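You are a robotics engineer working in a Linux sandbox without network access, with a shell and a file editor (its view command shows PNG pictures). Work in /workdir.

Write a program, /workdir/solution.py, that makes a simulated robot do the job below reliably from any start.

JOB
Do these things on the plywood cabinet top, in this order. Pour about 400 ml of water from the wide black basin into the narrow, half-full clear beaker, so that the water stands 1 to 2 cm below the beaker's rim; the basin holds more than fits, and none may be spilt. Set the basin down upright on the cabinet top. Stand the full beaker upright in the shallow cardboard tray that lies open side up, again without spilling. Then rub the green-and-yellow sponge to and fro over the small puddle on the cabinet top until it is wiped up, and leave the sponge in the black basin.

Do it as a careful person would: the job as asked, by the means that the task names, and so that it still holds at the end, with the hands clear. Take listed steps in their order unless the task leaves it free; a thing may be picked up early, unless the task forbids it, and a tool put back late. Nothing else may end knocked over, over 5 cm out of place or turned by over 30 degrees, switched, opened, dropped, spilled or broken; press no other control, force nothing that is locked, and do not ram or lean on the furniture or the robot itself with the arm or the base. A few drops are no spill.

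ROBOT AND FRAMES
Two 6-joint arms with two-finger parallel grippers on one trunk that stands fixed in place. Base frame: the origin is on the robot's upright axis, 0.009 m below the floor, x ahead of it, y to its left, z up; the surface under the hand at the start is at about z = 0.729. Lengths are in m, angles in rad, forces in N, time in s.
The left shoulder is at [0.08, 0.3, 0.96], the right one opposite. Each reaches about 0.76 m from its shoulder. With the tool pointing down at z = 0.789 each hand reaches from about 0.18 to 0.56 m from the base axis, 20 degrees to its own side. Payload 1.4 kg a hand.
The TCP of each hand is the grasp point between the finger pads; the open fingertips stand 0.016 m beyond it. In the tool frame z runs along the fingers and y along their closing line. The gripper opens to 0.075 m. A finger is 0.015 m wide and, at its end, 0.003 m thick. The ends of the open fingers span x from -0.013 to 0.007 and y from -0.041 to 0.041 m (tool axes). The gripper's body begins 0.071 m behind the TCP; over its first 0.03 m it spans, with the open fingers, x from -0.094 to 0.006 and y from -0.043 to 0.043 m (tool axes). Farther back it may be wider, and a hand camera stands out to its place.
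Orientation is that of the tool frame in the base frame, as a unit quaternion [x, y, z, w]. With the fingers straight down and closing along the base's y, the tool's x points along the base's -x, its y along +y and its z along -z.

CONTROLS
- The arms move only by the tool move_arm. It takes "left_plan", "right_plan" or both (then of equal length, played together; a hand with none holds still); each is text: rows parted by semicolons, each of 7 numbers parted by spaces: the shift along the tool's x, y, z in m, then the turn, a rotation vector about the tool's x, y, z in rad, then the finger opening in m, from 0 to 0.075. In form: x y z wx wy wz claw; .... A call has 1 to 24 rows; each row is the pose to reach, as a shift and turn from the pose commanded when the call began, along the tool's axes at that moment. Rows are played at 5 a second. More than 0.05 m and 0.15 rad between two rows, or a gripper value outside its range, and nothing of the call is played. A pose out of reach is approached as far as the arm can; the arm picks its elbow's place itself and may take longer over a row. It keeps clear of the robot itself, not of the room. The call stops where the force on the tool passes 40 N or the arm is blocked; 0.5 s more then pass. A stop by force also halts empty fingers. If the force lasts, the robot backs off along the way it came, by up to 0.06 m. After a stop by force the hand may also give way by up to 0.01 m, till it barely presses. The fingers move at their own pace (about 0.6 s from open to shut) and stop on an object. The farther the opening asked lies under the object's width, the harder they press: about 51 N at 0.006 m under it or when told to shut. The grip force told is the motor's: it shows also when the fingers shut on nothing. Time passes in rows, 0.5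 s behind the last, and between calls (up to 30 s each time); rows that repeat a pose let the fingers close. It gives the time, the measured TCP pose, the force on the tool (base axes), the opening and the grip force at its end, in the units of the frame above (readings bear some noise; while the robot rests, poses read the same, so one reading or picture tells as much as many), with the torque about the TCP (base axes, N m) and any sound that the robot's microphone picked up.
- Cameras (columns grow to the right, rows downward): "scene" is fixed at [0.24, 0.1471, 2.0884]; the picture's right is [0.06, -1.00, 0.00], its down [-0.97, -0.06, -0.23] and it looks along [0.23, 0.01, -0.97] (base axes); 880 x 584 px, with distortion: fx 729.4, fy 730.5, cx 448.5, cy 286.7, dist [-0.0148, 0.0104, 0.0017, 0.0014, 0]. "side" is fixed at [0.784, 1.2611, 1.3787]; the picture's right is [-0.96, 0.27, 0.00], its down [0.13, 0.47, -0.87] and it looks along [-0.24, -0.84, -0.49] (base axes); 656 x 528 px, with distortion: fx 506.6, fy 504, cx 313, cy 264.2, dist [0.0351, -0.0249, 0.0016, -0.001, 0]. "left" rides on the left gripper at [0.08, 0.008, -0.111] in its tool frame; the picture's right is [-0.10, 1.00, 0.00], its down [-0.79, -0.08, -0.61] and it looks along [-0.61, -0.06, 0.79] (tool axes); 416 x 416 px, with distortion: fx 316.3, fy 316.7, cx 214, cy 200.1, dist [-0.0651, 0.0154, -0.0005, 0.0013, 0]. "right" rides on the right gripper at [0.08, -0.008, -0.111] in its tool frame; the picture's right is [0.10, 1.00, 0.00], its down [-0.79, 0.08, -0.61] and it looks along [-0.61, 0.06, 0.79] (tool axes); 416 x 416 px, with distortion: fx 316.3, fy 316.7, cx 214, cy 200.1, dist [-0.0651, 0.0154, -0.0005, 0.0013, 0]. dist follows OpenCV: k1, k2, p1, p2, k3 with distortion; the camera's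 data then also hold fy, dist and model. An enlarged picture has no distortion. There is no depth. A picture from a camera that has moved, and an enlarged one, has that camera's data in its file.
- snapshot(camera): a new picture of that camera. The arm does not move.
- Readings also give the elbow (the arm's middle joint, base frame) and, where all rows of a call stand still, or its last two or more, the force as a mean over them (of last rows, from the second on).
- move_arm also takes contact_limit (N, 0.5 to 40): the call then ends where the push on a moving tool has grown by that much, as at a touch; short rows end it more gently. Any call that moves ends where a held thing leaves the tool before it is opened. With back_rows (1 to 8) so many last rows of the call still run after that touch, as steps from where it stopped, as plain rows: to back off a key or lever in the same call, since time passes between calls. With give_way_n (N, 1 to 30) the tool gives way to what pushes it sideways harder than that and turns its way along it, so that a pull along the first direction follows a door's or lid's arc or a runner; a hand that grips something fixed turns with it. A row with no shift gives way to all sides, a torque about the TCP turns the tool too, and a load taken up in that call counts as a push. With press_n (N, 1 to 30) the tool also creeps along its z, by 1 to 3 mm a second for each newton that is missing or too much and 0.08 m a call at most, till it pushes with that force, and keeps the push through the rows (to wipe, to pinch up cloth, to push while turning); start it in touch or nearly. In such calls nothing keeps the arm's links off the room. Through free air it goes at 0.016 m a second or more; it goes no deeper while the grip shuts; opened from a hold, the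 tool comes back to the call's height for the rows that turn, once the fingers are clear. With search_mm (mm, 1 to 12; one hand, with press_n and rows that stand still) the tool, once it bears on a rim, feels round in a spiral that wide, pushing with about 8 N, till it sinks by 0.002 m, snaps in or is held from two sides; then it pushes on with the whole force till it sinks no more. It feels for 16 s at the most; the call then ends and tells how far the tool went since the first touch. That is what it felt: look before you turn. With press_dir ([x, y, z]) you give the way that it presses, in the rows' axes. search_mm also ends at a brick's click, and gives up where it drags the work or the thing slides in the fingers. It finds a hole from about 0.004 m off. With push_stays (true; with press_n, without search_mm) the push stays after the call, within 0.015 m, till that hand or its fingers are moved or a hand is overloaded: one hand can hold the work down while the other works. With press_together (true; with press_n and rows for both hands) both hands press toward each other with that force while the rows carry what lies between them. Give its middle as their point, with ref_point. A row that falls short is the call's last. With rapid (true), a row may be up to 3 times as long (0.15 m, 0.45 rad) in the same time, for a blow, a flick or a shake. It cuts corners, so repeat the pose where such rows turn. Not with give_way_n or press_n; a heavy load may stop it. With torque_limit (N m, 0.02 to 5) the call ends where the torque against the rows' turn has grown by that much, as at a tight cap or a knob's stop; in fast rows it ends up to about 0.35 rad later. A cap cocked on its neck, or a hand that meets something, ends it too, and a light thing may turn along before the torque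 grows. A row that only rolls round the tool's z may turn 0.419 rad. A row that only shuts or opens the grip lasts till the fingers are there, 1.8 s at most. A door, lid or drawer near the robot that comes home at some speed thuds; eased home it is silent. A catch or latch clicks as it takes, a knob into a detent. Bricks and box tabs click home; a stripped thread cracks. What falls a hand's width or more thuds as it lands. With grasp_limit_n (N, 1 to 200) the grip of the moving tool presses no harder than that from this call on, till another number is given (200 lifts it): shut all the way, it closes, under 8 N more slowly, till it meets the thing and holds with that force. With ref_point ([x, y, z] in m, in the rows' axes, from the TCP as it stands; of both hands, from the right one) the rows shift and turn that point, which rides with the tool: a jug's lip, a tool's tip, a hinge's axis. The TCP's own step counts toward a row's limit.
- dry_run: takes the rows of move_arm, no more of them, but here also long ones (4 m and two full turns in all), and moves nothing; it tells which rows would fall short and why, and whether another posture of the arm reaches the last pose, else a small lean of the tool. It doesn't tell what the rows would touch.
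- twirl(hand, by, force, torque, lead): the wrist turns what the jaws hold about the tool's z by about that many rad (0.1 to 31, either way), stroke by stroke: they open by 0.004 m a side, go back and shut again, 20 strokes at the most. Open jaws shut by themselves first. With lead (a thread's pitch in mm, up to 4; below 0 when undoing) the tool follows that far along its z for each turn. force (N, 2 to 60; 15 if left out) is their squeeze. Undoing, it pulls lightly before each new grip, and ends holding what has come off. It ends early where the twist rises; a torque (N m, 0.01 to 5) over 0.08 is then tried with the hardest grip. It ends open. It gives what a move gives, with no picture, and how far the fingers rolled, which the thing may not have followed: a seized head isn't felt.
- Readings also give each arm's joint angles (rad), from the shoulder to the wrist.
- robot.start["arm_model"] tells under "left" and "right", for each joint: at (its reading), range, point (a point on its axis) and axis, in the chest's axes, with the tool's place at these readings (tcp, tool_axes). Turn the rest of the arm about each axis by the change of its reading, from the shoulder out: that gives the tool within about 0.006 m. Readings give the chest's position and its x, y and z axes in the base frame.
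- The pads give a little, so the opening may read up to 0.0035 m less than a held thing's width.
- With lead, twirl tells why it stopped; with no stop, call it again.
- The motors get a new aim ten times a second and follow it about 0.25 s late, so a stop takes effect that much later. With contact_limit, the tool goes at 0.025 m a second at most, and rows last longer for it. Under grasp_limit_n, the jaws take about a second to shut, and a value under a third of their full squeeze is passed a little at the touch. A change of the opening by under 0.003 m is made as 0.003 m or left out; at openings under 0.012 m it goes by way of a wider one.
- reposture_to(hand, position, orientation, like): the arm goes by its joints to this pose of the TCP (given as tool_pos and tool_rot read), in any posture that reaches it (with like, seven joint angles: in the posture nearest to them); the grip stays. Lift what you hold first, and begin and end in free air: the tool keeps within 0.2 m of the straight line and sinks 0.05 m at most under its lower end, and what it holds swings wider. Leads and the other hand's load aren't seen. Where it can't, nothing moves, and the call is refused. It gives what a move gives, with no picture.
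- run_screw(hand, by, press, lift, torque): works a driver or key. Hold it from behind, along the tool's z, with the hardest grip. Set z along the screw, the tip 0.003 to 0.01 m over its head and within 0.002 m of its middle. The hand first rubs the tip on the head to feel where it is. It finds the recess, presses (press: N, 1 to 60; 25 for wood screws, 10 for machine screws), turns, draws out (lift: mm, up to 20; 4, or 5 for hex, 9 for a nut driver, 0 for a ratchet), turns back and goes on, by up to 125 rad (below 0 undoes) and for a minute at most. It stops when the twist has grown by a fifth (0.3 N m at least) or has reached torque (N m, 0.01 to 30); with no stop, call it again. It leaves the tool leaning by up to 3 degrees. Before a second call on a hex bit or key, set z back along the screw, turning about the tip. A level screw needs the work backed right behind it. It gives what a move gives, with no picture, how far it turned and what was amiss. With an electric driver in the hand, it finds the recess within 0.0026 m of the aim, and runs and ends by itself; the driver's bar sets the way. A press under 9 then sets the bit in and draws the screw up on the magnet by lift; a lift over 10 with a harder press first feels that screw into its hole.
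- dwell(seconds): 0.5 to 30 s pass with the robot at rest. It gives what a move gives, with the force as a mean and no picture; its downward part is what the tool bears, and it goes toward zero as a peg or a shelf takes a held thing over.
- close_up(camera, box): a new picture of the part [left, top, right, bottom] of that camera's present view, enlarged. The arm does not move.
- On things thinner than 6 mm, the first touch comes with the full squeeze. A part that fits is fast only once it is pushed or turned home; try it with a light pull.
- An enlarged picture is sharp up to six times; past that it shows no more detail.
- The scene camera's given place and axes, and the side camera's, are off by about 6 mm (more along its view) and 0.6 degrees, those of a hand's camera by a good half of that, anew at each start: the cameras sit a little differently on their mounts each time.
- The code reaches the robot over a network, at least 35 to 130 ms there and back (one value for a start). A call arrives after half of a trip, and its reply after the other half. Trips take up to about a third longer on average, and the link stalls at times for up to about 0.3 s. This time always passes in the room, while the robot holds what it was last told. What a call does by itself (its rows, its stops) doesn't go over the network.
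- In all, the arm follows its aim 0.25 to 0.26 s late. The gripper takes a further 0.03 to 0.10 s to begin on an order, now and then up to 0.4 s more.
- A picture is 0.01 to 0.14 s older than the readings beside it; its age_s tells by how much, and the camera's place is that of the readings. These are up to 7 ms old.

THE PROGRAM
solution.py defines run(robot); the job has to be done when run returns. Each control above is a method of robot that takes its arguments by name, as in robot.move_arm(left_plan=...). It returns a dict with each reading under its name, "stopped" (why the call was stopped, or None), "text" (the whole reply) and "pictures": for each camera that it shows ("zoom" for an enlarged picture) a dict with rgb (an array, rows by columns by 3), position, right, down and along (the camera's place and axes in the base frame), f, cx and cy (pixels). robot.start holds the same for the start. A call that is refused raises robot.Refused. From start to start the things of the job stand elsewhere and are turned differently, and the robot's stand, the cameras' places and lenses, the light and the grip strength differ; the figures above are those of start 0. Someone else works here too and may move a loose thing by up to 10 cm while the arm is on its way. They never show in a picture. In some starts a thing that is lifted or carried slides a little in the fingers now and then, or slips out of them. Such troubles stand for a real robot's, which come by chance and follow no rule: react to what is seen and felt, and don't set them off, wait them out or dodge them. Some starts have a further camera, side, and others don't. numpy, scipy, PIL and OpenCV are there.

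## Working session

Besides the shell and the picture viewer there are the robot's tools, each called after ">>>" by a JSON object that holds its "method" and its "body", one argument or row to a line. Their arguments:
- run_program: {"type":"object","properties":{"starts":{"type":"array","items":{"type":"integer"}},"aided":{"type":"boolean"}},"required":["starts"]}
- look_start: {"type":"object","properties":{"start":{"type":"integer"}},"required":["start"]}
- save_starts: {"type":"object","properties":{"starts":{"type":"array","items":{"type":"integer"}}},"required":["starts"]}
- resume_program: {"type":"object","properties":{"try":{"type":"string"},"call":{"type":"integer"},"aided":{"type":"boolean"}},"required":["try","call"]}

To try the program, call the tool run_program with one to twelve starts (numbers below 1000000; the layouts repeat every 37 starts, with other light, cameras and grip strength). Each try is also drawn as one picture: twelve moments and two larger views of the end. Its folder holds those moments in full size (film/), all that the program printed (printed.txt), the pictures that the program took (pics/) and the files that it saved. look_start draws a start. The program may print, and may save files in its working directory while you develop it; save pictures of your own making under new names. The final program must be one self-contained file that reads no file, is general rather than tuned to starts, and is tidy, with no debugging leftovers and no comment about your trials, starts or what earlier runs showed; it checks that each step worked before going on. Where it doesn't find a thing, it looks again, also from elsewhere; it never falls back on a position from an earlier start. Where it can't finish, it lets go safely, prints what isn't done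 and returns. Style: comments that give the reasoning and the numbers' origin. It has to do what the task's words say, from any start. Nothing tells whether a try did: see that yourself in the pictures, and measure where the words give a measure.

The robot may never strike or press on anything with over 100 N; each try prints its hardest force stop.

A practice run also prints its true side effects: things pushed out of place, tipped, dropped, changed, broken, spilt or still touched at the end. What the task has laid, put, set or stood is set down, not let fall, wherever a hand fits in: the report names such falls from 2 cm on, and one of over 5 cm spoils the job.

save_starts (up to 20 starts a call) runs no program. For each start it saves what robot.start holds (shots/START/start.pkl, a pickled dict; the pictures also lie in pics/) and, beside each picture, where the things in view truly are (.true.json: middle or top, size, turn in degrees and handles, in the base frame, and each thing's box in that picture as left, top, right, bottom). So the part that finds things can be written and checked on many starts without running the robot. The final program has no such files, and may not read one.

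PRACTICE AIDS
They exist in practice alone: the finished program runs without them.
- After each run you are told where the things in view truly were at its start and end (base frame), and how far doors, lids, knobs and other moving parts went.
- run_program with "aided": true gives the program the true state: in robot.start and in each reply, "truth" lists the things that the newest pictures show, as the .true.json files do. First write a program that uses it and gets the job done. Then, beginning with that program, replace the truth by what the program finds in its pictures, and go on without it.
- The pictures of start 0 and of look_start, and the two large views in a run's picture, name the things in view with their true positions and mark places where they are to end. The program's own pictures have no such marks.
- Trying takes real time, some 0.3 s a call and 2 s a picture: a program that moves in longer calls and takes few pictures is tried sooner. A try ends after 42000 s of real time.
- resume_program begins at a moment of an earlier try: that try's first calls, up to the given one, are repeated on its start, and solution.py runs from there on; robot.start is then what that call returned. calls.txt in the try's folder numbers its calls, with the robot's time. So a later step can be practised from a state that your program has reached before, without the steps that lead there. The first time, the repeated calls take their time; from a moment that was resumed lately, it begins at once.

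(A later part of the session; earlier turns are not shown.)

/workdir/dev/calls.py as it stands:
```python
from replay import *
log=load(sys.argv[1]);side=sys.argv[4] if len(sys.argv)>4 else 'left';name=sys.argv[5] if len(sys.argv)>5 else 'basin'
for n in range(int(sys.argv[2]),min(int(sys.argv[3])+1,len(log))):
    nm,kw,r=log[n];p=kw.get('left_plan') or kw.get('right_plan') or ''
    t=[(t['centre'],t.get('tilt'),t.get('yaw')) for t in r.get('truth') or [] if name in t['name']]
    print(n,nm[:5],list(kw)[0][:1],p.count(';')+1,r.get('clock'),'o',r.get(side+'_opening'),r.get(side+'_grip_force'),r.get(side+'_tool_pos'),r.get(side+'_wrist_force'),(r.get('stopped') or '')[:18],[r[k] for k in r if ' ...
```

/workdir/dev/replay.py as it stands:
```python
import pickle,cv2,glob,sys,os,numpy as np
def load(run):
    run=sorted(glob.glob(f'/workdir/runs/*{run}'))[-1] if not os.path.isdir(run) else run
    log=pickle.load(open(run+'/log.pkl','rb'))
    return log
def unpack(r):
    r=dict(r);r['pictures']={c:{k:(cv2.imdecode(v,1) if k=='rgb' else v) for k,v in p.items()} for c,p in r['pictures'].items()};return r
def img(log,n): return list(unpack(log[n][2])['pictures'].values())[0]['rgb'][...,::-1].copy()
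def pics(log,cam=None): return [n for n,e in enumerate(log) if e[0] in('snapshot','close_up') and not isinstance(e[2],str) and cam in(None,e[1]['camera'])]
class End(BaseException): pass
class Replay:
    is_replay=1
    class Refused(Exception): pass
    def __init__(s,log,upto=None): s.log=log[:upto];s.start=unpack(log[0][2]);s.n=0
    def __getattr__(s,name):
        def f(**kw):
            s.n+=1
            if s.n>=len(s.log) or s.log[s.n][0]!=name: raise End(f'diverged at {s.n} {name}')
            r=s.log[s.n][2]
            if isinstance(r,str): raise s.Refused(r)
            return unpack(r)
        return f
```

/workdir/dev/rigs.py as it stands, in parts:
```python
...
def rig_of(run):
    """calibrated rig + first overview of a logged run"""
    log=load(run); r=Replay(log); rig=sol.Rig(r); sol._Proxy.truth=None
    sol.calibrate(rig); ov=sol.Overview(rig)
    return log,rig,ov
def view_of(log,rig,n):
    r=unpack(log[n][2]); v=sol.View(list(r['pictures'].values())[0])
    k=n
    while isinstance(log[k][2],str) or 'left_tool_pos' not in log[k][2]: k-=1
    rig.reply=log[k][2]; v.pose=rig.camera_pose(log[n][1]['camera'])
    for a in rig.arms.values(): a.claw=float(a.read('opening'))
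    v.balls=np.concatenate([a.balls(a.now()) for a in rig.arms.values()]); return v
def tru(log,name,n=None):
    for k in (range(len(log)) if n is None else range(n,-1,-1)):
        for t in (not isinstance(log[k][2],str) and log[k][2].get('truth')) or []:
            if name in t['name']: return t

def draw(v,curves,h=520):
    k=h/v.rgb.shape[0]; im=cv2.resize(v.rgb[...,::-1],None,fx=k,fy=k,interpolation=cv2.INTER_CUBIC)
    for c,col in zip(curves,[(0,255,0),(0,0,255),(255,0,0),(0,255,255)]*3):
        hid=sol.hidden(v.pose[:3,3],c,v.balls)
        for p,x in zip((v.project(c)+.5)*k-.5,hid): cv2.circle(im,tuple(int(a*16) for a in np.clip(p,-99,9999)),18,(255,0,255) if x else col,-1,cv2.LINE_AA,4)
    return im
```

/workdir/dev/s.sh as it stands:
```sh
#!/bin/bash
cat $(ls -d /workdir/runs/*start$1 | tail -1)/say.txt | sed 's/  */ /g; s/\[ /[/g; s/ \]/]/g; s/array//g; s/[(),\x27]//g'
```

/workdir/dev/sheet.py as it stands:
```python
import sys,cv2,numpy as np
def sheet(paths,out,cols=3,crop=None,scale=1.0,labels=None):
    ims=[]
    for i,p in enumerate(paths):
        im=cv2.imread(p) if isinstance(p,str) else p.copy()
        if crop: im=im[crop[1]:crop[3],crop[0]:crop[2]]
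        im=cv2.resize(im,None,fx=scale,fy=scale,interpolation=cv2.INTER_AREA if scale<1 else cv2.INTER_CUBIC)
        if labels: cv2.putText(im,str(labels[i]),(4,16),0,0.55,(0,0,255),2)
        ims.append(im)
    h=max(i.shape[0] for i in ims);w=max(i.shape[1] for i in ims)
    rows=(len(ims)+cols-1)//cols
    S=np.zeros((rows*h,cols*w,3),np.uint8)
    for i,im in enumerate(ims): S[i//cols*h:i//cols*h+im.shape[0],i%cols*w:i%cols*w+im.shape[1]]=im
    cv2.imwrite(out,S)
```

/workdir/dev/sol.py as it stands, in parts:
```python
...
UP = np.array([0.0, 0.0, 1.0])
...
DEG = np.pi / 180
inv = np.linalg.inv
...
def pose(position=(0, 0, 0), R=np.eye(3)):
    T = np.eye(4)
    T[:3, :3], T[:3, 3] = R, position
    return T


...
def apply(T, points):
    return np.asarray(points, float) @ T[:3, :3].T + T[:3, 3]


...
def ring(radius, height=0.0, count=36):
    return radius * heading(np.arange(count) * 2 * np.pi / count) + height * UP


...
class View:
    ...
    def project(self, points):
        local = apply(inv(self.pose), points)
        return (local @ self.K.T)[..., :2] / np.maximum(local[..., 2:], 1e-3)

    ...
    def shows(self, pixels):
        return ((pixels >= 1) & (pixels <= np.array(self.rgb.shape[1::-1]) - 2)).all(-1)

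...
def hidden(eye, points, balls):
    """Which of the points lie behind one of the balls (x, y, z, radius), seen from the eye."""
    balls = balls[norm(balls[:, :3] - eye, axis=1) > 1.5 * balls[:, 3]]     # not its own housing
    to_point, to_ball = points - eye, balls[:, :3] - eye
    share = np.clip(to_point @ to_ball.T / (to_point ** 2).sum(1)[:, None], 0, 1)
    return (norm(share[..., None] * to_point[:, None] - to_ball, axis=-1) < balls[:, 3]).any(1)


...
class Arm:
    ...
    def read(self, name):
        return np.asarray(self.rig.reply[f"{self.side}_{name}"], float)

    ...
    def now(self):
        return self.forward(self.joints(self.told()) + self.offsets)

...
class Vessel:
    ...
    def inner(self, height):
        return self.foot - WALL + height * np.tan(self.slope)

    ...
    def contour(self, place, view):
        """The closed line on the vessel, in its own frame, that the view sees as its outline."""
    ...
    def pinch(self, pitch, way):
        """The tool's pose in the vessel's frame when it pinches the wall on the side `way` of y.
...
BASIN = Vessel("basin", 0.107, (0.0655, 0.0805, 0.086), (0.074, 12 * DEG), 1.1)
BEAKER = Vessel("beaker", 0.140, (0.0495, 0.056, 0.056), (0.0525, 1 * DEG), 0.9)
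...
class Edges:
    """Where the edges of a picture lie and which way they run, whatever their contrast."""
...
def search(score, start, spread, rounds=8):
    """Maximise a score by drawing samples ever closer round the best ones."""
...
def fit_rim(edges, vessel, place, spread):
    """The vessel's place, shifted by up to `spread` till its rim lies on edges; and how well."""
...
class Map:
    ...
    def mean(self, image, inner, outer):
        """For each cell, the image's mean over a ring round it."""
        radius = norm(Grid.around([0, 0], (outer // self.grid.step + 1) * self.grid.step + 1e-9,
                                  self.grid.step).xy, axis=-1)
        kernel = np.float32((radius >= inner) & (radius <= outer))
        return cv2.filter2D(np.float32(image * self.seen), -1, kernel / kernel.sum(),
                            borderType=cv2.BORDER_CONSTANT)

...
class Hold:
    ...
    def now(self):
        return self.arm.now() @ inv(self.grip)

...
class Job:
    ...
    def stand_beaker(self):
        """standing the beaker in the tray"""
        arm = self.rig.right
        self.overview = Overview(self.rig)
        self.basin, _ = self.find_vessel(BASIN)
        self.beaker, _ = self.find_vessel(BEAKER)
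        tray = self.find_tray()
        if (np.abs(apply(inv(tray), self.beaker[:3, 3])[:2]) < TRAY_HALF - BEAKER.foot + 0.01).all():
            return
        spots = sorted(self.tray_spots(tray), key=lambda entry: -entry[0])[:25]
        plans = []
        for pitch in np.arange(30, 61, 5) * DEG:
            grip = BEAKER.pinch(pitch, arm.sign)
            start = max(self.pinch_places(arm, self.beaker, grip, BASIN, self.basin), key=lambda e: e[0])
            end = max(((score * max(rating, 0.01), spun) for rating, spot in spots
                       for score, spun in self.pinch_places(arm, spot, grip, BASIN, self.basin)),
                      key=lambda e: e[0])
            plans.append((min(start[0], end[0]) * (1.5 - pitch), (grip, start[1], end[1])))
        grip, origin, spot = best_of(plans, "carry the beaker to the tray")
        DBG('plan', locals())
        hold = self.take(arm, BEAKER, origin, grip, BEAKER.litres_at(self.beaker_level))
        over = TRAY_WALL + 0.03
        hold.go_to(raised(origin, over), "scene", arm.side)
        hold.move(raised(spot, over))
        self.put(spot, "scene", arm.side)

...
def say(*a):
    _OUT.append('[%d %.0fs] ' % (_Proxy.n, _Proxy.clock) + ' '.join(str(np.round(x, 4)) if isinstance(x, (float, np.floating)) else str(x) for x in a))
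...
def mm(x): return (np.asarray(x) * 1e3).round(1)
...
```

>>> {"method": "resume_program", "body": {
  "try": "013_start6",
  "call": 57,
  "aided": true
}}

```text
start 6: the program ran to its end; ended at 98 s after 5 calls; force stops 0; side effects: spilled 21 ml or g; black basin was dropped, not set down; sponge was laid on the spill, not wiped over it; something was spilt; picture: runs/015_start6/film.png
truly, at the start (base frame, m): black plastic basin middle [0.578, 0.175, 0.775], turned 96.0 degrees; milky plastic beaker middle [0.529, -0.05, 0.792], turned 43.0 degrees; plywood cabinet top top [0.703, 0.228, 0.722], turned -87.0 degrees; hollow top [0.558, -0.3, 0.725], turned -103.0 degrees; sponge middle [0.417, 0.175, 0.738]; near end wall middle [0.403, -0.265, 0.741], turned to 89.2 degrees (shut 90.0, open 0.0); near right corner tab middle [0.378, -0.365, 0.74], turned to 89.2 degrees (shut 92.0, open 0.0); near left corner tab middle [0.335, 0.252, 0.732], turned to 0.0 degrees (shut 92.0, open 0.0); near left corner tab middle [0.336, 0.249, 0.727], turned to -0.0 degrees (shut 92.0, open 0.0); near left corner tab middle [0.335, 0.249, 0.725], turned to -0.0 degrees (shut 92.0, open 0.0); near left corner tab middle [0.331, 0.253, 0.723], turned to 0.0 degrees (shut 92.0, open 0.0); left side wall middle [0.501, 0.268, 0.732], turned to -8.5 degrees (shut 90.0, open 0.0); near end wall middle [0.319, 0.377, 0.732], turned to -8.5 degrees (shut 90.0, open 0.0); near end wall middle [0.318, 0.374, 0.727], turned to 0.0 degrees (shut 90.0, open 0.0); left side wall middle [0.502, 0.267, 0.727], turned to -0.0 degrees (shut 90.0, open 0.0); left side wall middle [0.497, 0.267, 0.723], turned to -0.0 degrees (shut 90.0, open 0.0)
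truly, at the end (base frame, m): black plastic basin middle [0.638, 0.172, 0.775], turned 87.0 degrees; milky plastic beaker middle [0.529, -0.05, 0.792], turned 43.0 degrees; plywood cabinet top top [0.703, 0.228, 0.722], turned -87.0 degrees; hollow top [0.558, -0.3, 0.725], turned -103.0 degrees; sponge middle [0.417, 0.175, 0.738]; far left corner tab middle [0.662, 0.289, 0.741], turned to -46.0 degrees (shut 92.0, open 0.0); far left corner tab middle [0.666, 0.282, 0.725], turned to -0.0 degrees (shut 92.0, open 0.0); far left corner tab middle [0.667, 0.289, 0.727], turned to -0.0 degrees (shut 92.0, open 0.0); left side wall middle [0.796, 0.232, 0.74], turned to 82.4 degrees (shut 90.0, open 0.0); right side wall middle [0.803, 0.23, 0.743], turned to 89.5 degrees (shut 90.0, open 0.0); near left corner tab middle [0.809, 0.071, 0.74], turned to 89.2 degrees (shut 92.0, open 0.0); left side wall middle [0.501, 0.268, 0.732], turned to -8.5 degrees (shut 90.0, open 0.0); left side wall middle [0.502, 0.267, 0.727], turned to -0.0 degrees (shut 90.0, open 0.0); left side wall middle [0.501, 0.264, 0.725], turned to -0.0 degrees (shut 90.0, open 0.0); near left corner tab middle [0.423, -0.164, 0.741], turned to 89.2 degrees (shut 92.0, open 0.0); left side wall middle [0.497, 0.267, 0.723], turned to -0.0 degrees (shut 90.0, open 0.0)
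truly, parts that move: near end wall turns from 90 (shut) to 0 (open) degrees: 89.2 at the start, 89.2 to 89.2 on the way, 89.2 at the end; near right corner tab turns from 92 (shut) to 0 (open) degrees: 89.2 at the start, 89.2 to 89.2 on the way, 89.2 at the end; near left corner tab turns from 92 (shut) to 0 (open) degrees: 0 at the start, 0 to 0 on the way, 0 at the end; near left corner tab turns from 92 (shut) to 0 (open) degrees: -0 at the start, -0 to -0 on the way, -0 at the end; near left corner tab turns from 92 (shut) to 0 (open) degrees: -0 at the start, -0 to -0 on the way, -0 at the end; near left corner tab turns from 92 (shut) to 0 (open) degrees: 0 at the start, 0 to 0 on the way, 0 at the end; left side wall turns from 90 (shut) to 0 (open) degrees: -8.5 at the start, -8.5 to -8.5 on the way, -8.5 at the end; near end wall turns from 90 (shut) to 0 (open) degrees: -8.5 at the start, -8.5 to -8.5 on the way, -8.5 at the end
94.3 0.0067 60.3 [0.6423, 0.1827, 0.8936]  ([0.62, 0.117, 0.864], 1, 103.0)
95.1 0.0067 60.0 [0.6407, 0.1813, 0.893]  ([0.618, 0.115, 0.862], 2, 103.0)
96.1 0.0067 60.2 [0.64, 0.1777, 0.8995]  ([0.617, 0.112, 0.866], 3, 103.0)
96.9 0.0162 1.7 [0.6373, 0.1683, 0.9141]  ([0.616, 0.116, 0.85], 23, 101.0)
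97.9 0.0 46.1 [0.6523, 0.1592, 0.9712] stopped i ([0.638, 0.172, 0.775], 0, 87.0)
```

```bash
cd /workdir/dev; ./s.sh 1 | cut -c1-190 | tail -n +16 | grep -v -E "stands|puddle \[|best"; python3 calls.py 013_start1 183 200 left sponge | cut -c1-150
```

```text
183 move_ l 4 268.7 o 0.0751 0.0 [0.4684, 0.2078, 0.7558] [-3.1, 0.4, 2.7]   [([0.465, 0.211, 0.745], None, None)]
184 move_ l 1 269.6 o 0.0751 0.1 [0.4691, 0.2085, 0.7563] [2.1, -1.0, -1.1]   [([0.465, 0.211, 0.745], None, None)]
185 move_ l 2 271.3 o 0.0322 9.7 [0.4701, 0.2076, 0.7601] [0.4, 0.8, 0.9] stopped in row 2 (  [([0.468, 0.207, 0.746], None, None)]
186 dwell s 1 272.4 o 0.0322 9.4 [0.47, 0.2076, 0.76] [-0.2, -1.1, 0.3]   [([0.468, 0.207, 0.746], None, None)]
187 move_ l 4 274.0 o 0.0322 8.6 [0.4673, 0.2075, 0.7887] [0.0, 0.1, -0.4] stopped in row 3 (  [([0.466, 0.207, 0.773], None, None)]
188 move_ l 3 275.2 o 0.0322 8.8 [0.466, 0.2096, 0.8764] [-0.8, -0.3, -3.5]   [([0.464, 0.208, 0.86], None, None)]
189 move_ l 8 277.5 o 0.0322 9.1 [0.4708, 0.2076, 0.7603] [-1.2, 0.4, 4.2]   [([0.469, 0.207, 0.747], None, None)]
190 move_ l 2 278.9 o 0.0748 0.1 [0.47, 0.2081, 0.7568] [-0.6, -0.4, 0.9]   [([0.468, 0.207, 0.745], None, None)]
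191 move_ l 8 281.2 o 0.0748 0.0 [0.4677, 0.2087, 0.9078] [2.0, -0.5, -1.3]   [([0.468, 0.207, 0.745], None, None)]
192 move_ l 7 283.2 o 0.0748 0.1 [0.3282, 0.2348, 1.0035] [3.2, -1.0, 3.2]   [([0.468, 0.207, 0.745], None, None)]
193 move_ l 12 286.3 o 0.0748 0.1 [0.2328, 0.5175, 1.0004] [-2.3, -3.3, -3.8]   [([0.468, 0.207, 0.745], None, None)]
194 close c 1 None o None None None None   [([0.468, 0.207, 0.745], None, None)]
195 close c 1 None o None None None None   [([0.468, 0.207, 0.745], None, None)]
196 close c 1 None o None None None None   [([0.468, 0.207, 0.745], None, None)]
197 close c 1 None o None None None None   [([0.468, 0.207, 0.745], None, None)]
198 close c 1 None o None None None None   [([0.468, 0.207, 0.745], None, None)]
199 close c 1 None o None None None None   [([0.468, 0.207, 0.745], None, None)]
200 move_ l 12 291.6 o 0.0748 0.0 [0.3289, 0.2312, 0.9994] [-2.3, 1.8, -0.3]   [([0.468, 0.207, 0.745], None, None)]cat: /workdir/runs/014_start1/say.txt: No such file or directory
```

```bash
cd /workdir/dev; rm -rf ../runs/014_start1/../014_x; sed -i 's#ls -d /workdir/runs/\*start$1 | tail -1)/say.txt#ls /workdir/runs/*start$1/say.txt | tail -1)#' s.sh; sed -i "s#sorted(glob.glob(f'/workdir/runs/\*{run}'))\[-1\]#sorted(glob.glob(f'/workdir/runs/*{run}/log.pkl'))[-1][:-8]#" replay.py; for s in 0 13 1 2 3; do echo == $s; ./s.sh $s | grep -E "DIP|level right|found b.*level|WET|sponge \[|stow|down|STOP" | sed 's/found //; s/fit.*level/lv/; s/ tilt .*//' | cut -c1-110 | awk '{$1="";$2="";printf "%s |", $0}'; echo; done
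```

```text
== 0
  basin [0.7145 0.1055] lv 50.2 err [0.5 1.5 -3.5] |  beaker [0.5042 -0.0394] lv [71.8 763.7] err [0.2 -1.4 -3.] |  level right 75.3 0.71 0.66 [-0.8 -2.3 4.9] |  level right 112.0 0.69 0.64 [-0.8 -2.2 4.8] |  DIP litres 0.651 wanted 0.25 poured 0.298 infer 0.701 tilts [29.6 55. 39.4] 19 |  level right 112.0 0.69 0.63 [-0.8 -2.2 4.9] |  level right 125.3 0.69 0.64 [-0.8 -2.2 4.8] |  DIP litres 0.378 wanted 0.106 poured 0.112 infer 0.383 tilts [39.4 62. 46.1] 18 |  down lag [0.7 -0.1 6.3] [-0.2 -0.3 -0.5] o 0.0054 F [-6.8 0.7 3.5] |  basin [0.6588 0.1262] lv 19.5 err [-0.2 1.2 -3.5] |  beaker [0.5042 -0.0393] lv [125.3 757.2] err [0.2 -1.3 -3.] |  down lag [-1. -0.7 5.1] [0.1 0. -0.] o 0.0051 F [3.1 -0.9 5.6] |  basin [0.6588 0.1262] lv 19.5 err [-0.2 1.2 -3.5] |  beaker [0.5541 -0.297] lv [126. 711.6] err [1.1 -5. -7.] |  sponge [0.452 0.2083] hand-scene [5.3 -2.3] [-2. 2.3] |  STOPPED stopped in row 2 left hand: the held thing left the tool; the commanded pose is now the mea |  WET cm2 0.0 |  basin [0.6588 0.1262] lv 19.5 err [-0.2 1.2 -3.5] |  stow h 55.5 pitch 40 lag [-0.1 -0.2 1.2] [-0.1 0. -0.1] o 0.0316 F [2.6 0.3 1.6] |
== 13
  basin [0.6984 -0.0063] lv 51.0 err [2.4 -0.3 -6.2] |  beaker [0.516 -0.1073] lv [73.3 768.5] err [-0. -2.3 -6.7] |  level right 73.8 0.73 0.67 [0.6 -1.9 4.5] |  level right 112.8 0.72 0.67 [0.6 -2. 4.4] |  DIP litres 0.663 wanted 0.258 poured 0.316 infer 0.723 tilts [29.2 54.8 39.2] 19 |  level right 112.8 0.71 0.67 [0.6 -2. 4.4] |  level right 125.8 0.71 0.65 [0.6 -2. 4.4] |  DIP litres 0.377 wanted 0.1 poured 0.11 infer 0.392 tilts [39.2 61.5 45.8] 18 |  down lag [0.3 0.9 3.5] [-0.2 -0.1 0.1] o 0.0096 F [-8.1 1.7 2.3] |  basin [0.6577 0.0396] lv 19.8 err [1.7 0.6 -6.2] |  beaker [0.5162 -0.1072] lv [127.3 743.4] err [0.2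 -2.2 -6.7] |  down lag [-0.8 -1.7 7.8] [-0.3 0.1 -0.5] o 0.0059 F [-2.8 0.5 5.3] |  basin [0.6577 0.0396] lv 19.8 err [1.7 0.6 -6.2] |  beaker [0.5625 -0.3705] lv [126. 626.3] err [-0.5 -6.5 -10.7] |  sponge [0.4983 0.1435] hand-scene [10.5 1.4] [0.3 1.5] |  WET cm2 0.0 |  basin [0.6577 0.0396] lv 19.8 err [1.7 0.6 -6.2] |  stow h 66.8 pitch 45 lag [-1.5 -1.8 2.3] [-0.3 0.2 -0.3] o 0.0333 F [-1. -1.1 1.7] |
== 1
  basin [0.6984 0.212] lv 50.8 err [-2.6 2. -0.7] |  beaker [0.5351 0.0102] lv [73.8 830.7] err [-1.9 0.2 -0.2] |  STOPPED stopped in row 5 left hand: the held thing left the tool; the commanded pose is now the measu |  basin [0.7137 0.2051] lv 66.8 err [-2.3 2.1 -0.7] |  beaker [0.5351 0.0102] lv [73.8 832.1] err [-1.9 0.2 -0.2] |  level right 75.5 0.72 0.67 [0.7 -6.4 3.7] |  level right 111.0 0.7 0.67 [0.7 -6.3 3.5] |  DIP litres 0.659 wanted 0.249 poured 0.288 infer 0.699 tilts [29.4 54.5 39.] 19 |  level right 111.0 0.7 0.67 [0.7 -6.4 3.6] |  level right 126.8 0.68 0.68 [0.7 -6.4 3.6] |  DIP litres 0.391 wanted 0.114 poured 0.134 infer 0.411 tilts [39. 61.8 45.8] 19 |  down lag [2. 1. 5.1] [0.1 -0.3 0.2] o 0.0081 F [0.3 -1.8 2.1] |  basin [0.6625 0.2092] lv 19.2 err [-2.5 1.2 -0.7] |  beaker [0.535 0.0104] lv [127. 802.3] err [-2. 0.4 -0.2] |  down lag [-9.8 -0.1 -13.] [-0.4 2.8 0.3] o 0.0055 F [0.5 0.1 -0.5] |  basin [0.6625 0.2092] lv 19.0 err [-2.5 1.2 -0.7] |  beaker [0.6186 -0.2729] lv [126. 683.1] err [-0.4 -3.9 -4.2] |  sponge [0.4632 0.2121] hand-scene [4.8 2.7] [-2.8 1.1] |  STOPPED stopped in row 2 left hand: the held thing left the tool; the commanded pose is now the mea |  STOPPED stopped in row 3 left hand: the held thing left the tool; the commanded pose is now the mea |  basin [0.6625 0.2092] lv 19.2 err [-2.5 1.2 -0.7] |  beaker [0.6186 -0.273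] lv [126. 682.] err [-0.4 -4. -4.2] |  sponge [0.4656 0.2081] hand-scene [5.5 4.3] [-2.4 1.1] |  WET cm2 0.0 |  basin [0.6625 0.2092] lv 19.2 err [-2.5 1.2 -0.7] |  stow h 56.5 pitch 40 lag [0.1 -0.8 2.4] [0.2 0.2 0.1] o 0.0328 F [-1.3 0.1 1.5] |
== 2
  basin [0.6567 0.1748] lv 51.8 err [0.7 2.8 -2.] |  beaker [0.5162 -0.0264] lv [73.3 773.] err [0.2 -0.4 -2.5] |  level right 75.8 0.69 0.61 [1.7 -2.7 6.6] |  level right 111.5 0.67 0.66 [1.8 -2.7 6.7] |  DIP litres 0.674 wanted 0.248 poured 0.29 infer 0.719 tilts [28.8 53.5 38.2] 19 |  level right 111.5 0.68 0.66 [1.8 -2.7 6.6] |  level right 125.3 0.68 0.68 [1.7 -2.7 6.6] |  DIP litres 0.407 wanted 0.11 poured 0.116 infer 0.412 tilts [38.2 60.3 44.7] 18 |  down lag [1.2 -0.1 9.6] [-0.5 -0.8 -0.2] o 0.0055 F [-0.6 0. 4.1] |  basin [0.6516 0.1334] lv 24.0 err [0.6 2.4 -2.] |  beaker [0.5161 -0.0264] lv [125. 794.] err [0.1 -0.4 -2.5] |  down lag [-0.8 -0.9 2.9] [-0.3 0.1 -0.] o 0.0057 F [4.6 -0.7 4.5] |  basin [0.6516 0.1334] lv 26.2 err [0.6 2.4 -2.] |  beaker [0.6109 -0.2892] lv [124.5 680.7] err [2.9 -4.2 -6.5] |  sponge [0.4693 0.2043] hand-scene False [-0.7 2.3] |  basin [0.6516 0.1334] lv 26.5 err [0.6 2.4 -2.] |  beaker [0.6109 -0.2892] lv [124.5 675.1] err [2.9 -4.2 -6.5] |  sponge [0.4693 0.2043] hand-scene False [-0.7 2.3] |  basin [0.6516 0.1334] lv 26.2 err [0.6 2.4 -2.] |  beaker [0.6109 -0.2892] lv [124.5 675.5] err [2.9 -4.2 -6.5] |  sponge [0.4692 0.2044] hand-scene False [-0.8 2.4] |  basin [0.6516 0.1333] lv 26.5 err [0.6 2.3 -2.] |  beaker [0.6109 -0.2892] lv [124.5 677.8] err [2.9 -4.2 -6.5] |  sponge [0.4693 0.2043] hand-scene False [-0.7 2.3] |
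== 3
  basin [0.6632 0.1212] lv 52.0 err [1.2 3.2 -5.2] |  beaker [0.4947 -0.085] lv [73.5 712.1] err [-1.3 0. -5.7] |  level right 74.3 0.75 0.65 [0.9 -3.3 6.3] |  level right 113.5 0.74 0.69 [1. -3.2 6.2] |  DIP litres 0.678 wanted 0.255 poured 0.318 infer 0.743 tilts [28.7 53.8 38.4] 19 |  level right 113.8 0.74 0.69 [0.9 -3.3 6.2] |  level right 123.8 0.73 0.7 [1. -3.2 6.2] |  DIP litres 0.392 wanted 0.091 poured 0.085 infer 0.382 tilts [38.4 59.8 44.5] 17 |  down lag [0.9 -1.7 5.1] [0.1 -0.4 -0.4] o 0.0065 F [-1.6 1.3 2.3] |  basin [0.6527 0.1238] lv 21.5 err [0.7 3.8 -5.2] |  beaker [0.4952 -0.0851] lv [125. 782.8] err [-0.8 -0.1 -5.7] |  down lag [-9.4 -1.1 -8.1] [-0.7 2. -0.6] o 0.0058 F [-1. -0.1 -0.6] |  basin [0.6527 0.1238] lv 21.5 err [0.7 3.8 -5.2] |  beaker [0.5196 -0.3128] lv [124. 568.] err [-1.4 -4.8 -9.7] |  sponge [0.4222 0.153] hand-scene [6.5 -6.7] [-1.8 4.] |  WET cm2 0.0 |  basin [0.6527 0.1238] lv 21.2 err [0.7 3.8 -5.2] |  stow h 56.4 pitch 40 lag [-1.2 2. -3.4] [0.1 0.6 0.] o 0.0337 F [-3.3 0.8 1.6] |
```

```bash
cd /workdir/dev; ./s.sh 2 | grep -E "sponge \[" | head -1; for s in 0 13 1 2 3; do ./s.sh $s | sed -n '/carry the beaker/,/down/p' | grep -E "held|plan" | cut -c1-150; done; python3 - <<'E'
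from replay import *
from sheet import sheet
ims=[];ns=[]
import re
for s in (2,13,3):
    t=open(f'/workdir/runs/013_start{s}/say.txt').read();log=load(f'013_start{s}')
    n=int(re.search(r'\[(\d+) \d+s\] sponge',t)[1]);m=int(re.search(r'\[(\d+) \d+s\] held',t[t.index('carry the beaker'):])[1])
    for k in (n,m-1,m):
        i=img(log,k);ims.append(cv2.resize(i,None,fx=360/i.shape[0],fy=360/i.shape[0],interpolation=cv2.INTER_AREA));ns.append(f'{s}:{k}')
sheet(ims,'sh0.png',3,None,1,ns)
E
```

```text
[162 232s] sponge [0.4693 0.2043] hand-scene False [-0.7 2.3]
[110 160s] plan pitch 30 yaws [31 1] spot [0.548 -0.296] []
[124 182s] held 0.54 rot [0.9 -0.9 -1.9] shift [-0.1 0.8 -6.6] lag [0.6 -0.3 -6.6] o 0.0051 err [-3.3 -3.5 5.9] tilt 1.0 1
[127 184s] held 0.6 rot [0.6 -0.5 -1.2] shift [-0. 1. 1.2] lag [0.4 -0.8 -0.9] o 0.0051 err [-2.7 -1.4 4.6] tilt 1.1 0
[133 192s] held 0.66 rot [-0.2 0.9 0.4] shift [-0. 0. 0.8] lag [1.2 0. 2.4] o 0.0051 err [-3.8 -2.4 0.3] tilt 0.9 1
[104 156s] plan pitch 30 yaws [23 -7] spot [0.5615 -0.363] []
[118 177s] held 0.54 rot [1.6 -0.8 -11.5] shift [-0.1 0. -7.] lag [-1.3 -0.6 -6.4] o 0.0059 err [6.2 1.6 2.4] tilt 1.5 1
[121 180s] held 0.57 rot [-0.7 0.4 -0.4] shift [-0. 1.6 -1.3] lag [0.5 -0.4 2.6] o 0.0059 err [4.9 0.1 1.9] tilt 0.5 1
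[127 189s] held 0.63 rot [0.5 0.6 4.2] shift [-0.2 -2.7 1.9] lag [1.3 -1. 2.3] o 0.0059 err [1.  -1.3 -0.7] tilt 0.5 1
[130 191s] held 0.64 rot [-0.1 0.1 0.9] shift [-0. -0.4 -0.] lag [-1.6 -1.6 -5.6] o 0.0059 err [1.7 -0.2 0.8] tilt 0.6 1
[131 199s] plan pitch 30 yaws [10 -4] spot [0.6133 -0.2679] []
[145 222s] held 0.49 rot [0.6 2.4 -3.8] shift [-0.5 0.6 10.6] lag [0.9 -0.6 -10.6] o 0.0058 err [-3.7 -1.7 -10.6] tilt 2.9 0
[148 224s] held 0.62 rot [0.6 0.3 0.2] shift [0. 0.5 -2.5] lag [2.2 1. -2.3] o 0.0058 err [-5.1 -0.1 -7.8] tilt 1.3 3
[154 234s] held 0.51 rot [0.3 3.6 5.7] shift [-0.5 -0.3 7.6] lag [-0.6 0.4 5.1] o 0.0058 err [-10.1 -2.6 -18.9] tilt 3.3 3
[157 236s] held 0.47 rot [2.7 2.5 1.6] shift [-0.1 2.3 2.8] lag [-1.2 -1.9 -2.5] o 0.0058 err [-11.9 2.2 -18.] tilt 3.6 6
[160 238s] held 0.43 rot [3.5 -0.7 2.3] shift [0.1 0.6 5.6] lag [-1.9 -0.3 -3.8] o 0.0058 err [-11.4 4.5 -21.8] tilt 3.3 9
[113 166s] plan pitch 30 yaws [31 -6] spot [0.6095 -0.2813] []
[127 188s] held 0.58 rot [-0.1 -0.2 -7.5] shift [0.1 -0.6 -4.8] lag [-0.1 0. -3.7] o 0.0057 err [0.4 0.3 3.7] tilt 0.1 0
[130 190s] held 0.55 rot [1.1 -1.6 -4.] shift [-0.1 2.4 0.8] lag [0.2 -0.3 3.6] o 0.0057 err [4.5 2.  2.3] tilt 2.4 1
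[133 192s] held 0.47 rot [-1. 3.7 0.9] shift [0.1 0. -2.2] lag [2.1 -1.7 6.1] o 0.0057 err [1.7 0.4 4.5] tilt 2.8 1
[139 202s] held 0.57 rot [1. -3. -1.7] shift [0.3 -3.5 3.9] lag [2.2 -0.4 11.] o 0.0057 err [5.9 -0.6 -1.7] tilt 4.0 4
[142 204s] held 0.59 rot [-0.2 0.1 2.7] shift [0. 0.8 -0.7] lag [0.3 -0.4 6.9] o 0.0057 err [2.8 -0.7 -2.] tilt 0.9 0
[113 164s] plan pitch 30 yaws [26 0] spot [0.5191 -0.3051] []
[127 186s] held 0.57 rot [0.5 -1.5 -2.7] shift [0.2 0.3 9.3] lag [-2.3 0.2 -5.2] o 0.0058 err [-3.1 -1.2 -13.5] tilt 1.1 1
[130 188s] held 0.53 rot [1.1 2.2 -5.] shift [-0.3 0.8 5.6] lag [-0.6 0.6 1.3] o 0.0058 err [-1.1 1.  -18.4] tilt 2.5 1
[133 190s] held 0.61 rot [-0.6 0. 1.5] shift [0. 0. -5.7] lag [1.1 0.8 -2.2] o 0.0058 err [-1.7 -1.2 -12.4] tilt 0.4 1
[139 199s] held 0.51 rot [0.9 3.8 5.2] shift [-0.6 -2.3 6.4] lag [0.5 -2.7 3.7] o 0.0058 err [-7.3 -0.7 -19.1] tilt 3.4 2
[142 201s] held 0.53 rot [0.8 1. 1.4] shift [0. 1.6 0.4] lag [-0.1 -2.5 -0.5] o 0.0058 err [-7.5 1.4 -18.6] tilt 1.6 5
```

View /workdir/dev/sh0.png

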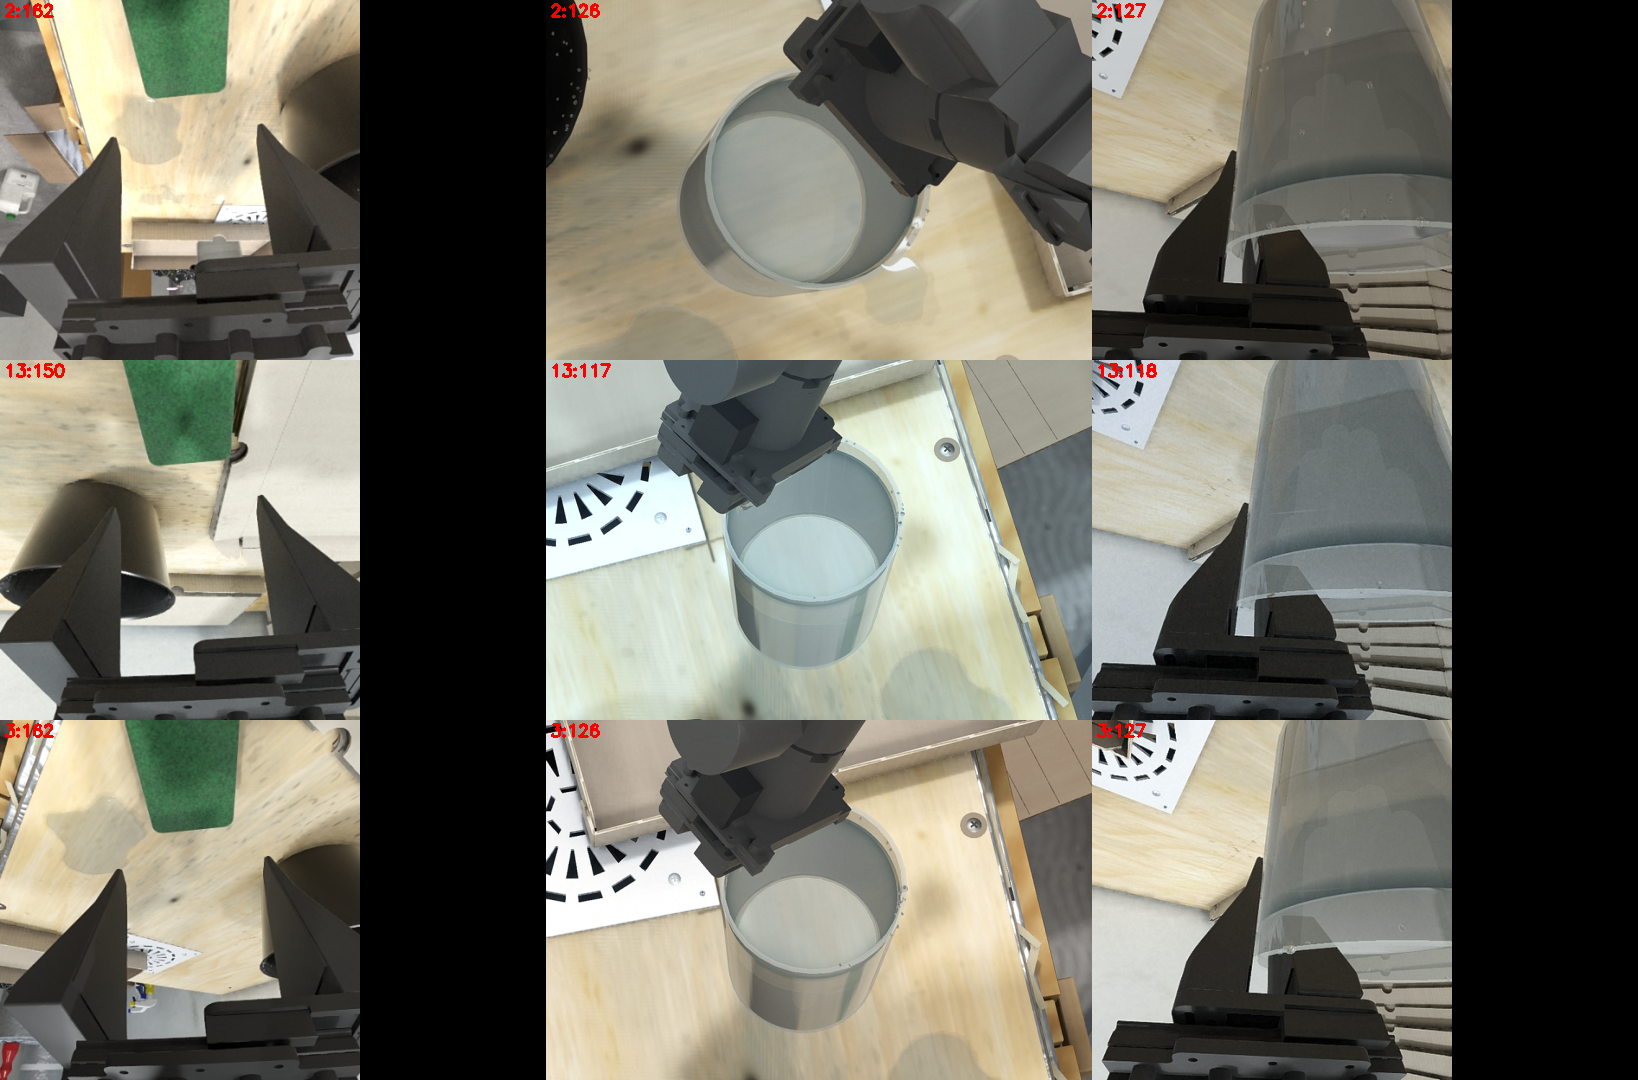

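```bash
cd /workdir/dev; cat > grab.py <<'E'
# grab.py run... : cache calibrated views + truth for each "held" measurement
from rigs import *
from sol import *
import re,pickle
def grab(run):
    f='/tmp/held_%s.pkl'%run
    if os.path.exists(f): return pickle.load(open(f,'rb'))
    log,rig,ov=rig_of(run);out=[];t=open(f'/workdir/runs/{run}/say.txt').read();ves='basin';level=None
    for line in t.splitlines():
        m=re.match(r'\[(\d+) \d+s\] (.*)',line)
        if not m: continue
        n,x=int(m[1]),m[2]
        if 'carry the beaker' in x: ves='beaker'
        if x.startswith('plan pitch'): pitch=int(x.split()[2])
        if x.startswith('level'): level=float(x.split()[2])/1e3
        if x.startswith('held'):
            vs=[view_of(log,rig,k) for k in (n-1,n)];arm=rig.left if ves=='basin' else rig.right
            out.append(dict(run=run,n=n,ves=ves,views=vs,tool=arm.now(),pitch=pitch,level=level,truth=tru(log,ves,n),dz=rig.top-tru(log,'plywood')['top'][2]))
    pickle.dump(out,open(f,'wb'));return out
E
cat > t_h.py <<'E'
from grab import *
from sheet import sheet
ims=[];ns=[]
for run in ('013_start0','013_start13','013_start1','013_start3','012_start6'):
    d=[e for e in grab(run) if e['ves']=='beaker']
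    for e in d[:1]+d[-1:]*(run=='012_start6'):
        P=e['tool']@inv(BEAKER.pinch(e['pitch']*DEG,-1));v=e['views'][1]
        print(run,e['n'],mm(apply(P,.07*UP)-e['truth']['centre']),e['truth']['tilt'],round(e['dz'],4))
        ims.append(draw(v,[apply(P,BEAKER.contour(P,v)),apply(P,ring(.056,.14,72)),apply(P,ring(BEAKER.inner(e['level']),e['level'],72))],480));ns.append(run[4:]+':%d'%e['n'])
sheet(ims,'sh0.png',3,None,1,ns)
E
python3 t_h.py
```

```text
013_start0 124 [-5.5 -4.6 -1.4] 1 -0.003
013_start13 118 [-3.7 -4.  -5.9] 1 -0.0067
013_start1 145 [-5.5 -2.3 -0.9] 0 -0.0002
013_start3 127 [-5.9 -3.1 -4.5] 1 -0.0057
012_start6 157 [-6.3 -6.2  0.3] 1 -0.0023
012_start6 169 [-14.2  -5.1   1. ] 1 -0.0023
```

View /workdir/dev/sh0.png

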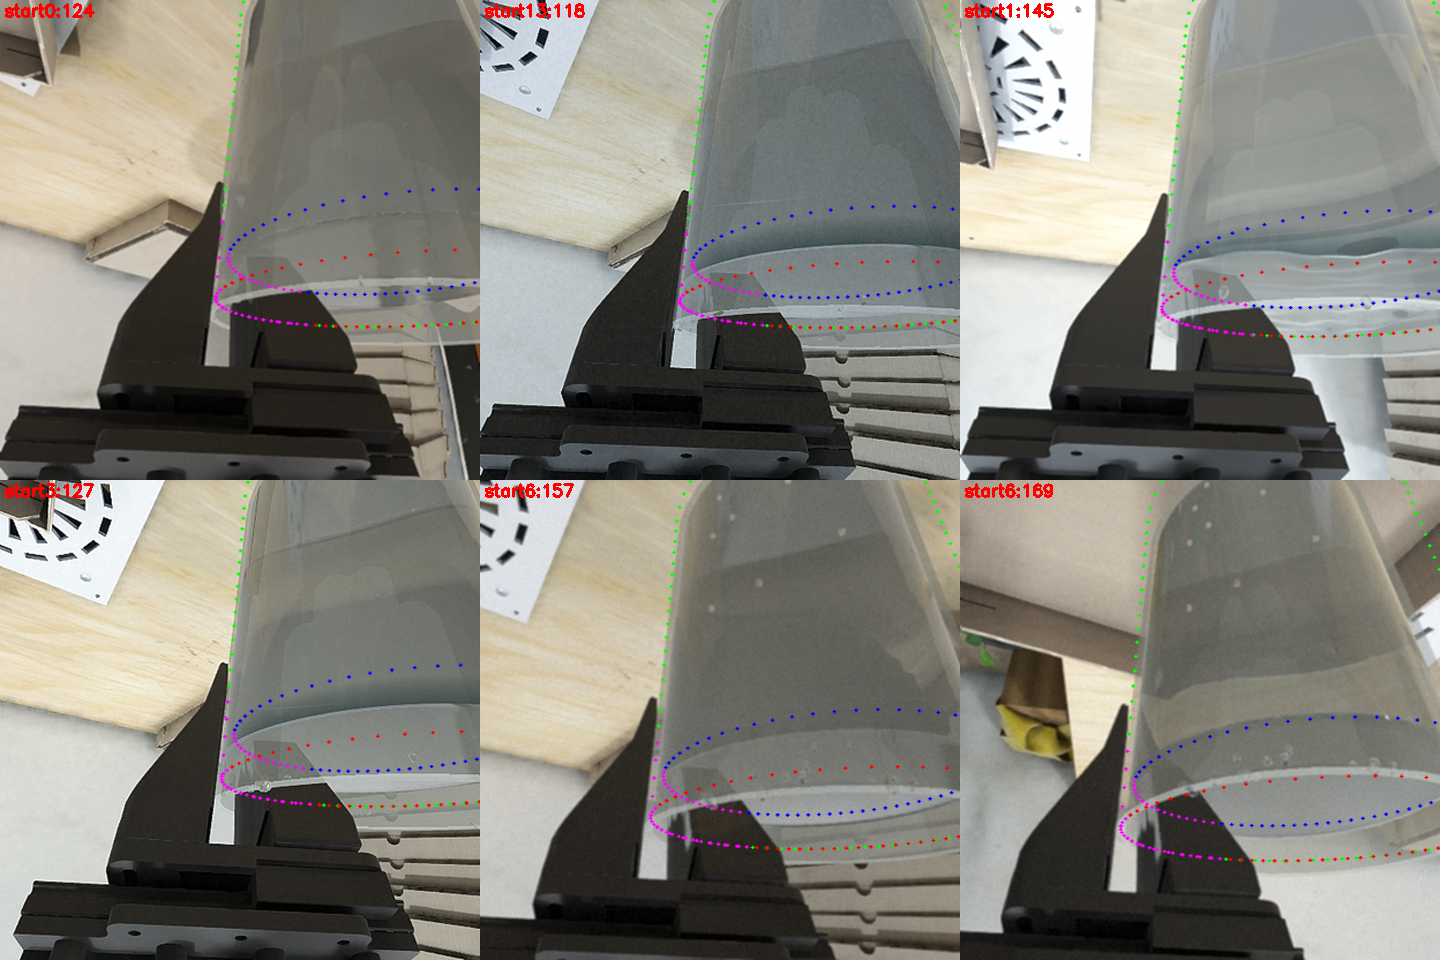

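```bash
cd /workdir/dev; cat > t_z.py <<'E'
from rigs import *
from sol import *
from multiprocessing import Pool
def one(run):
    log,rig,ov=rig_of(run);o=[run,mm(rig.top-tru(log,'plywood')['top'][2])]
    for ves in (BASIN,BEAKER):
        t=tru(log,ves.name);P=pose([*t['centre'][:2],rig.top]);zs=[]
        for n in pics(log):
            if n>34 or log[n][1]['camera']=='scene': continue
            v=view_of(log,rig,n);rim=apply(P,ring(ves.rim,ves.height))
            if (v.shows(v.project(rim))&~hidden(v.pose[:3,3],rim,v.balls)).mean()<0.5: continue
            p,s=fit_rim(Edges(v,apply(P,ves.height*UP)),ves,P,[.01,.01,.012])
            if s>0.5: zs.append((log[n][1]['camera'][0],mm(p[2,3]-rig.top).item()))
        o.append(zs)
    return o
for o in Pool(4).map(one,['013_start%d'%s for s in (0,13,1,2,3,6)]): print(*o)
E
nproc; OMP_NUM_THREADS=1 python3 t_z.py
```

```text
2
013_start0 -3.0 [('r', 6.1), ('r', -1.3), ('l', -0.1), ('l', -2.6), ('l', -2.1), ('l', -4.3), ('l', -2.6)] [('r', 3.0), ('r', 4.6), ('r', 4.1), ('l', 4.9), ('l', 4.3)]
013_start13 -6.7 [('r', -6.6), ('r', 0.5), ('r', 1.5), ('r', 0.4), ('r', -0.7), ('l', -9.2), ('l', -1.8), ('l', -0.4), ('l', -1.5), ('l', -9.2)] [('r', 5.2), ('r', 3.9), ('r', 4.9), ('l', 5.7), ('l', 1.2)]
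013_start1 -0.2 [('r', -1.5), ('r', -0.7), ('l', -17.8), ('l', -3.8), ('l', -3.9), ('l', -4.5)] [('r', 7.5), ('r', 3.5), ('r', 1.8), ('l', 0.4), ('l', 2.5), ('l', 0.1)]
013_start2 -2.5 [('r', 0.2), ('r', 1.2), ('r', -9.1), ('l', -7.8), ('l', -3.3), ('l', -1.4), ('l', -3.4)] [('r', 2.2), ('r', 7.3), ('r', 5.0), ('r', 2.7), ('l', -3.1), ('l', 6.7), ('l', 4.2), ('l', 2.7)]
013_start3 -5.7 [('r', 1.4), ('r', 5.4), ('r', 2.5), ('r', 1.7), ('l', -2.6), ('l', 0.6), ('l', 1.6), ('l', 0.5)] [('r', 4.9), ('r', 6.0), ('r', 6.2), ('l', 7.2), ('l', 3.2)]
013_start6 -1.9 [('r', 7.9), ('r', -1.3), ('l', -3.2), ('l', -2.4), ('l', -1.9)] [('r', 0.4), ('r', 7.9), ('r', 0.7), ('r', -0.1), ('l', 4.0), ('l', 3.5)]
```

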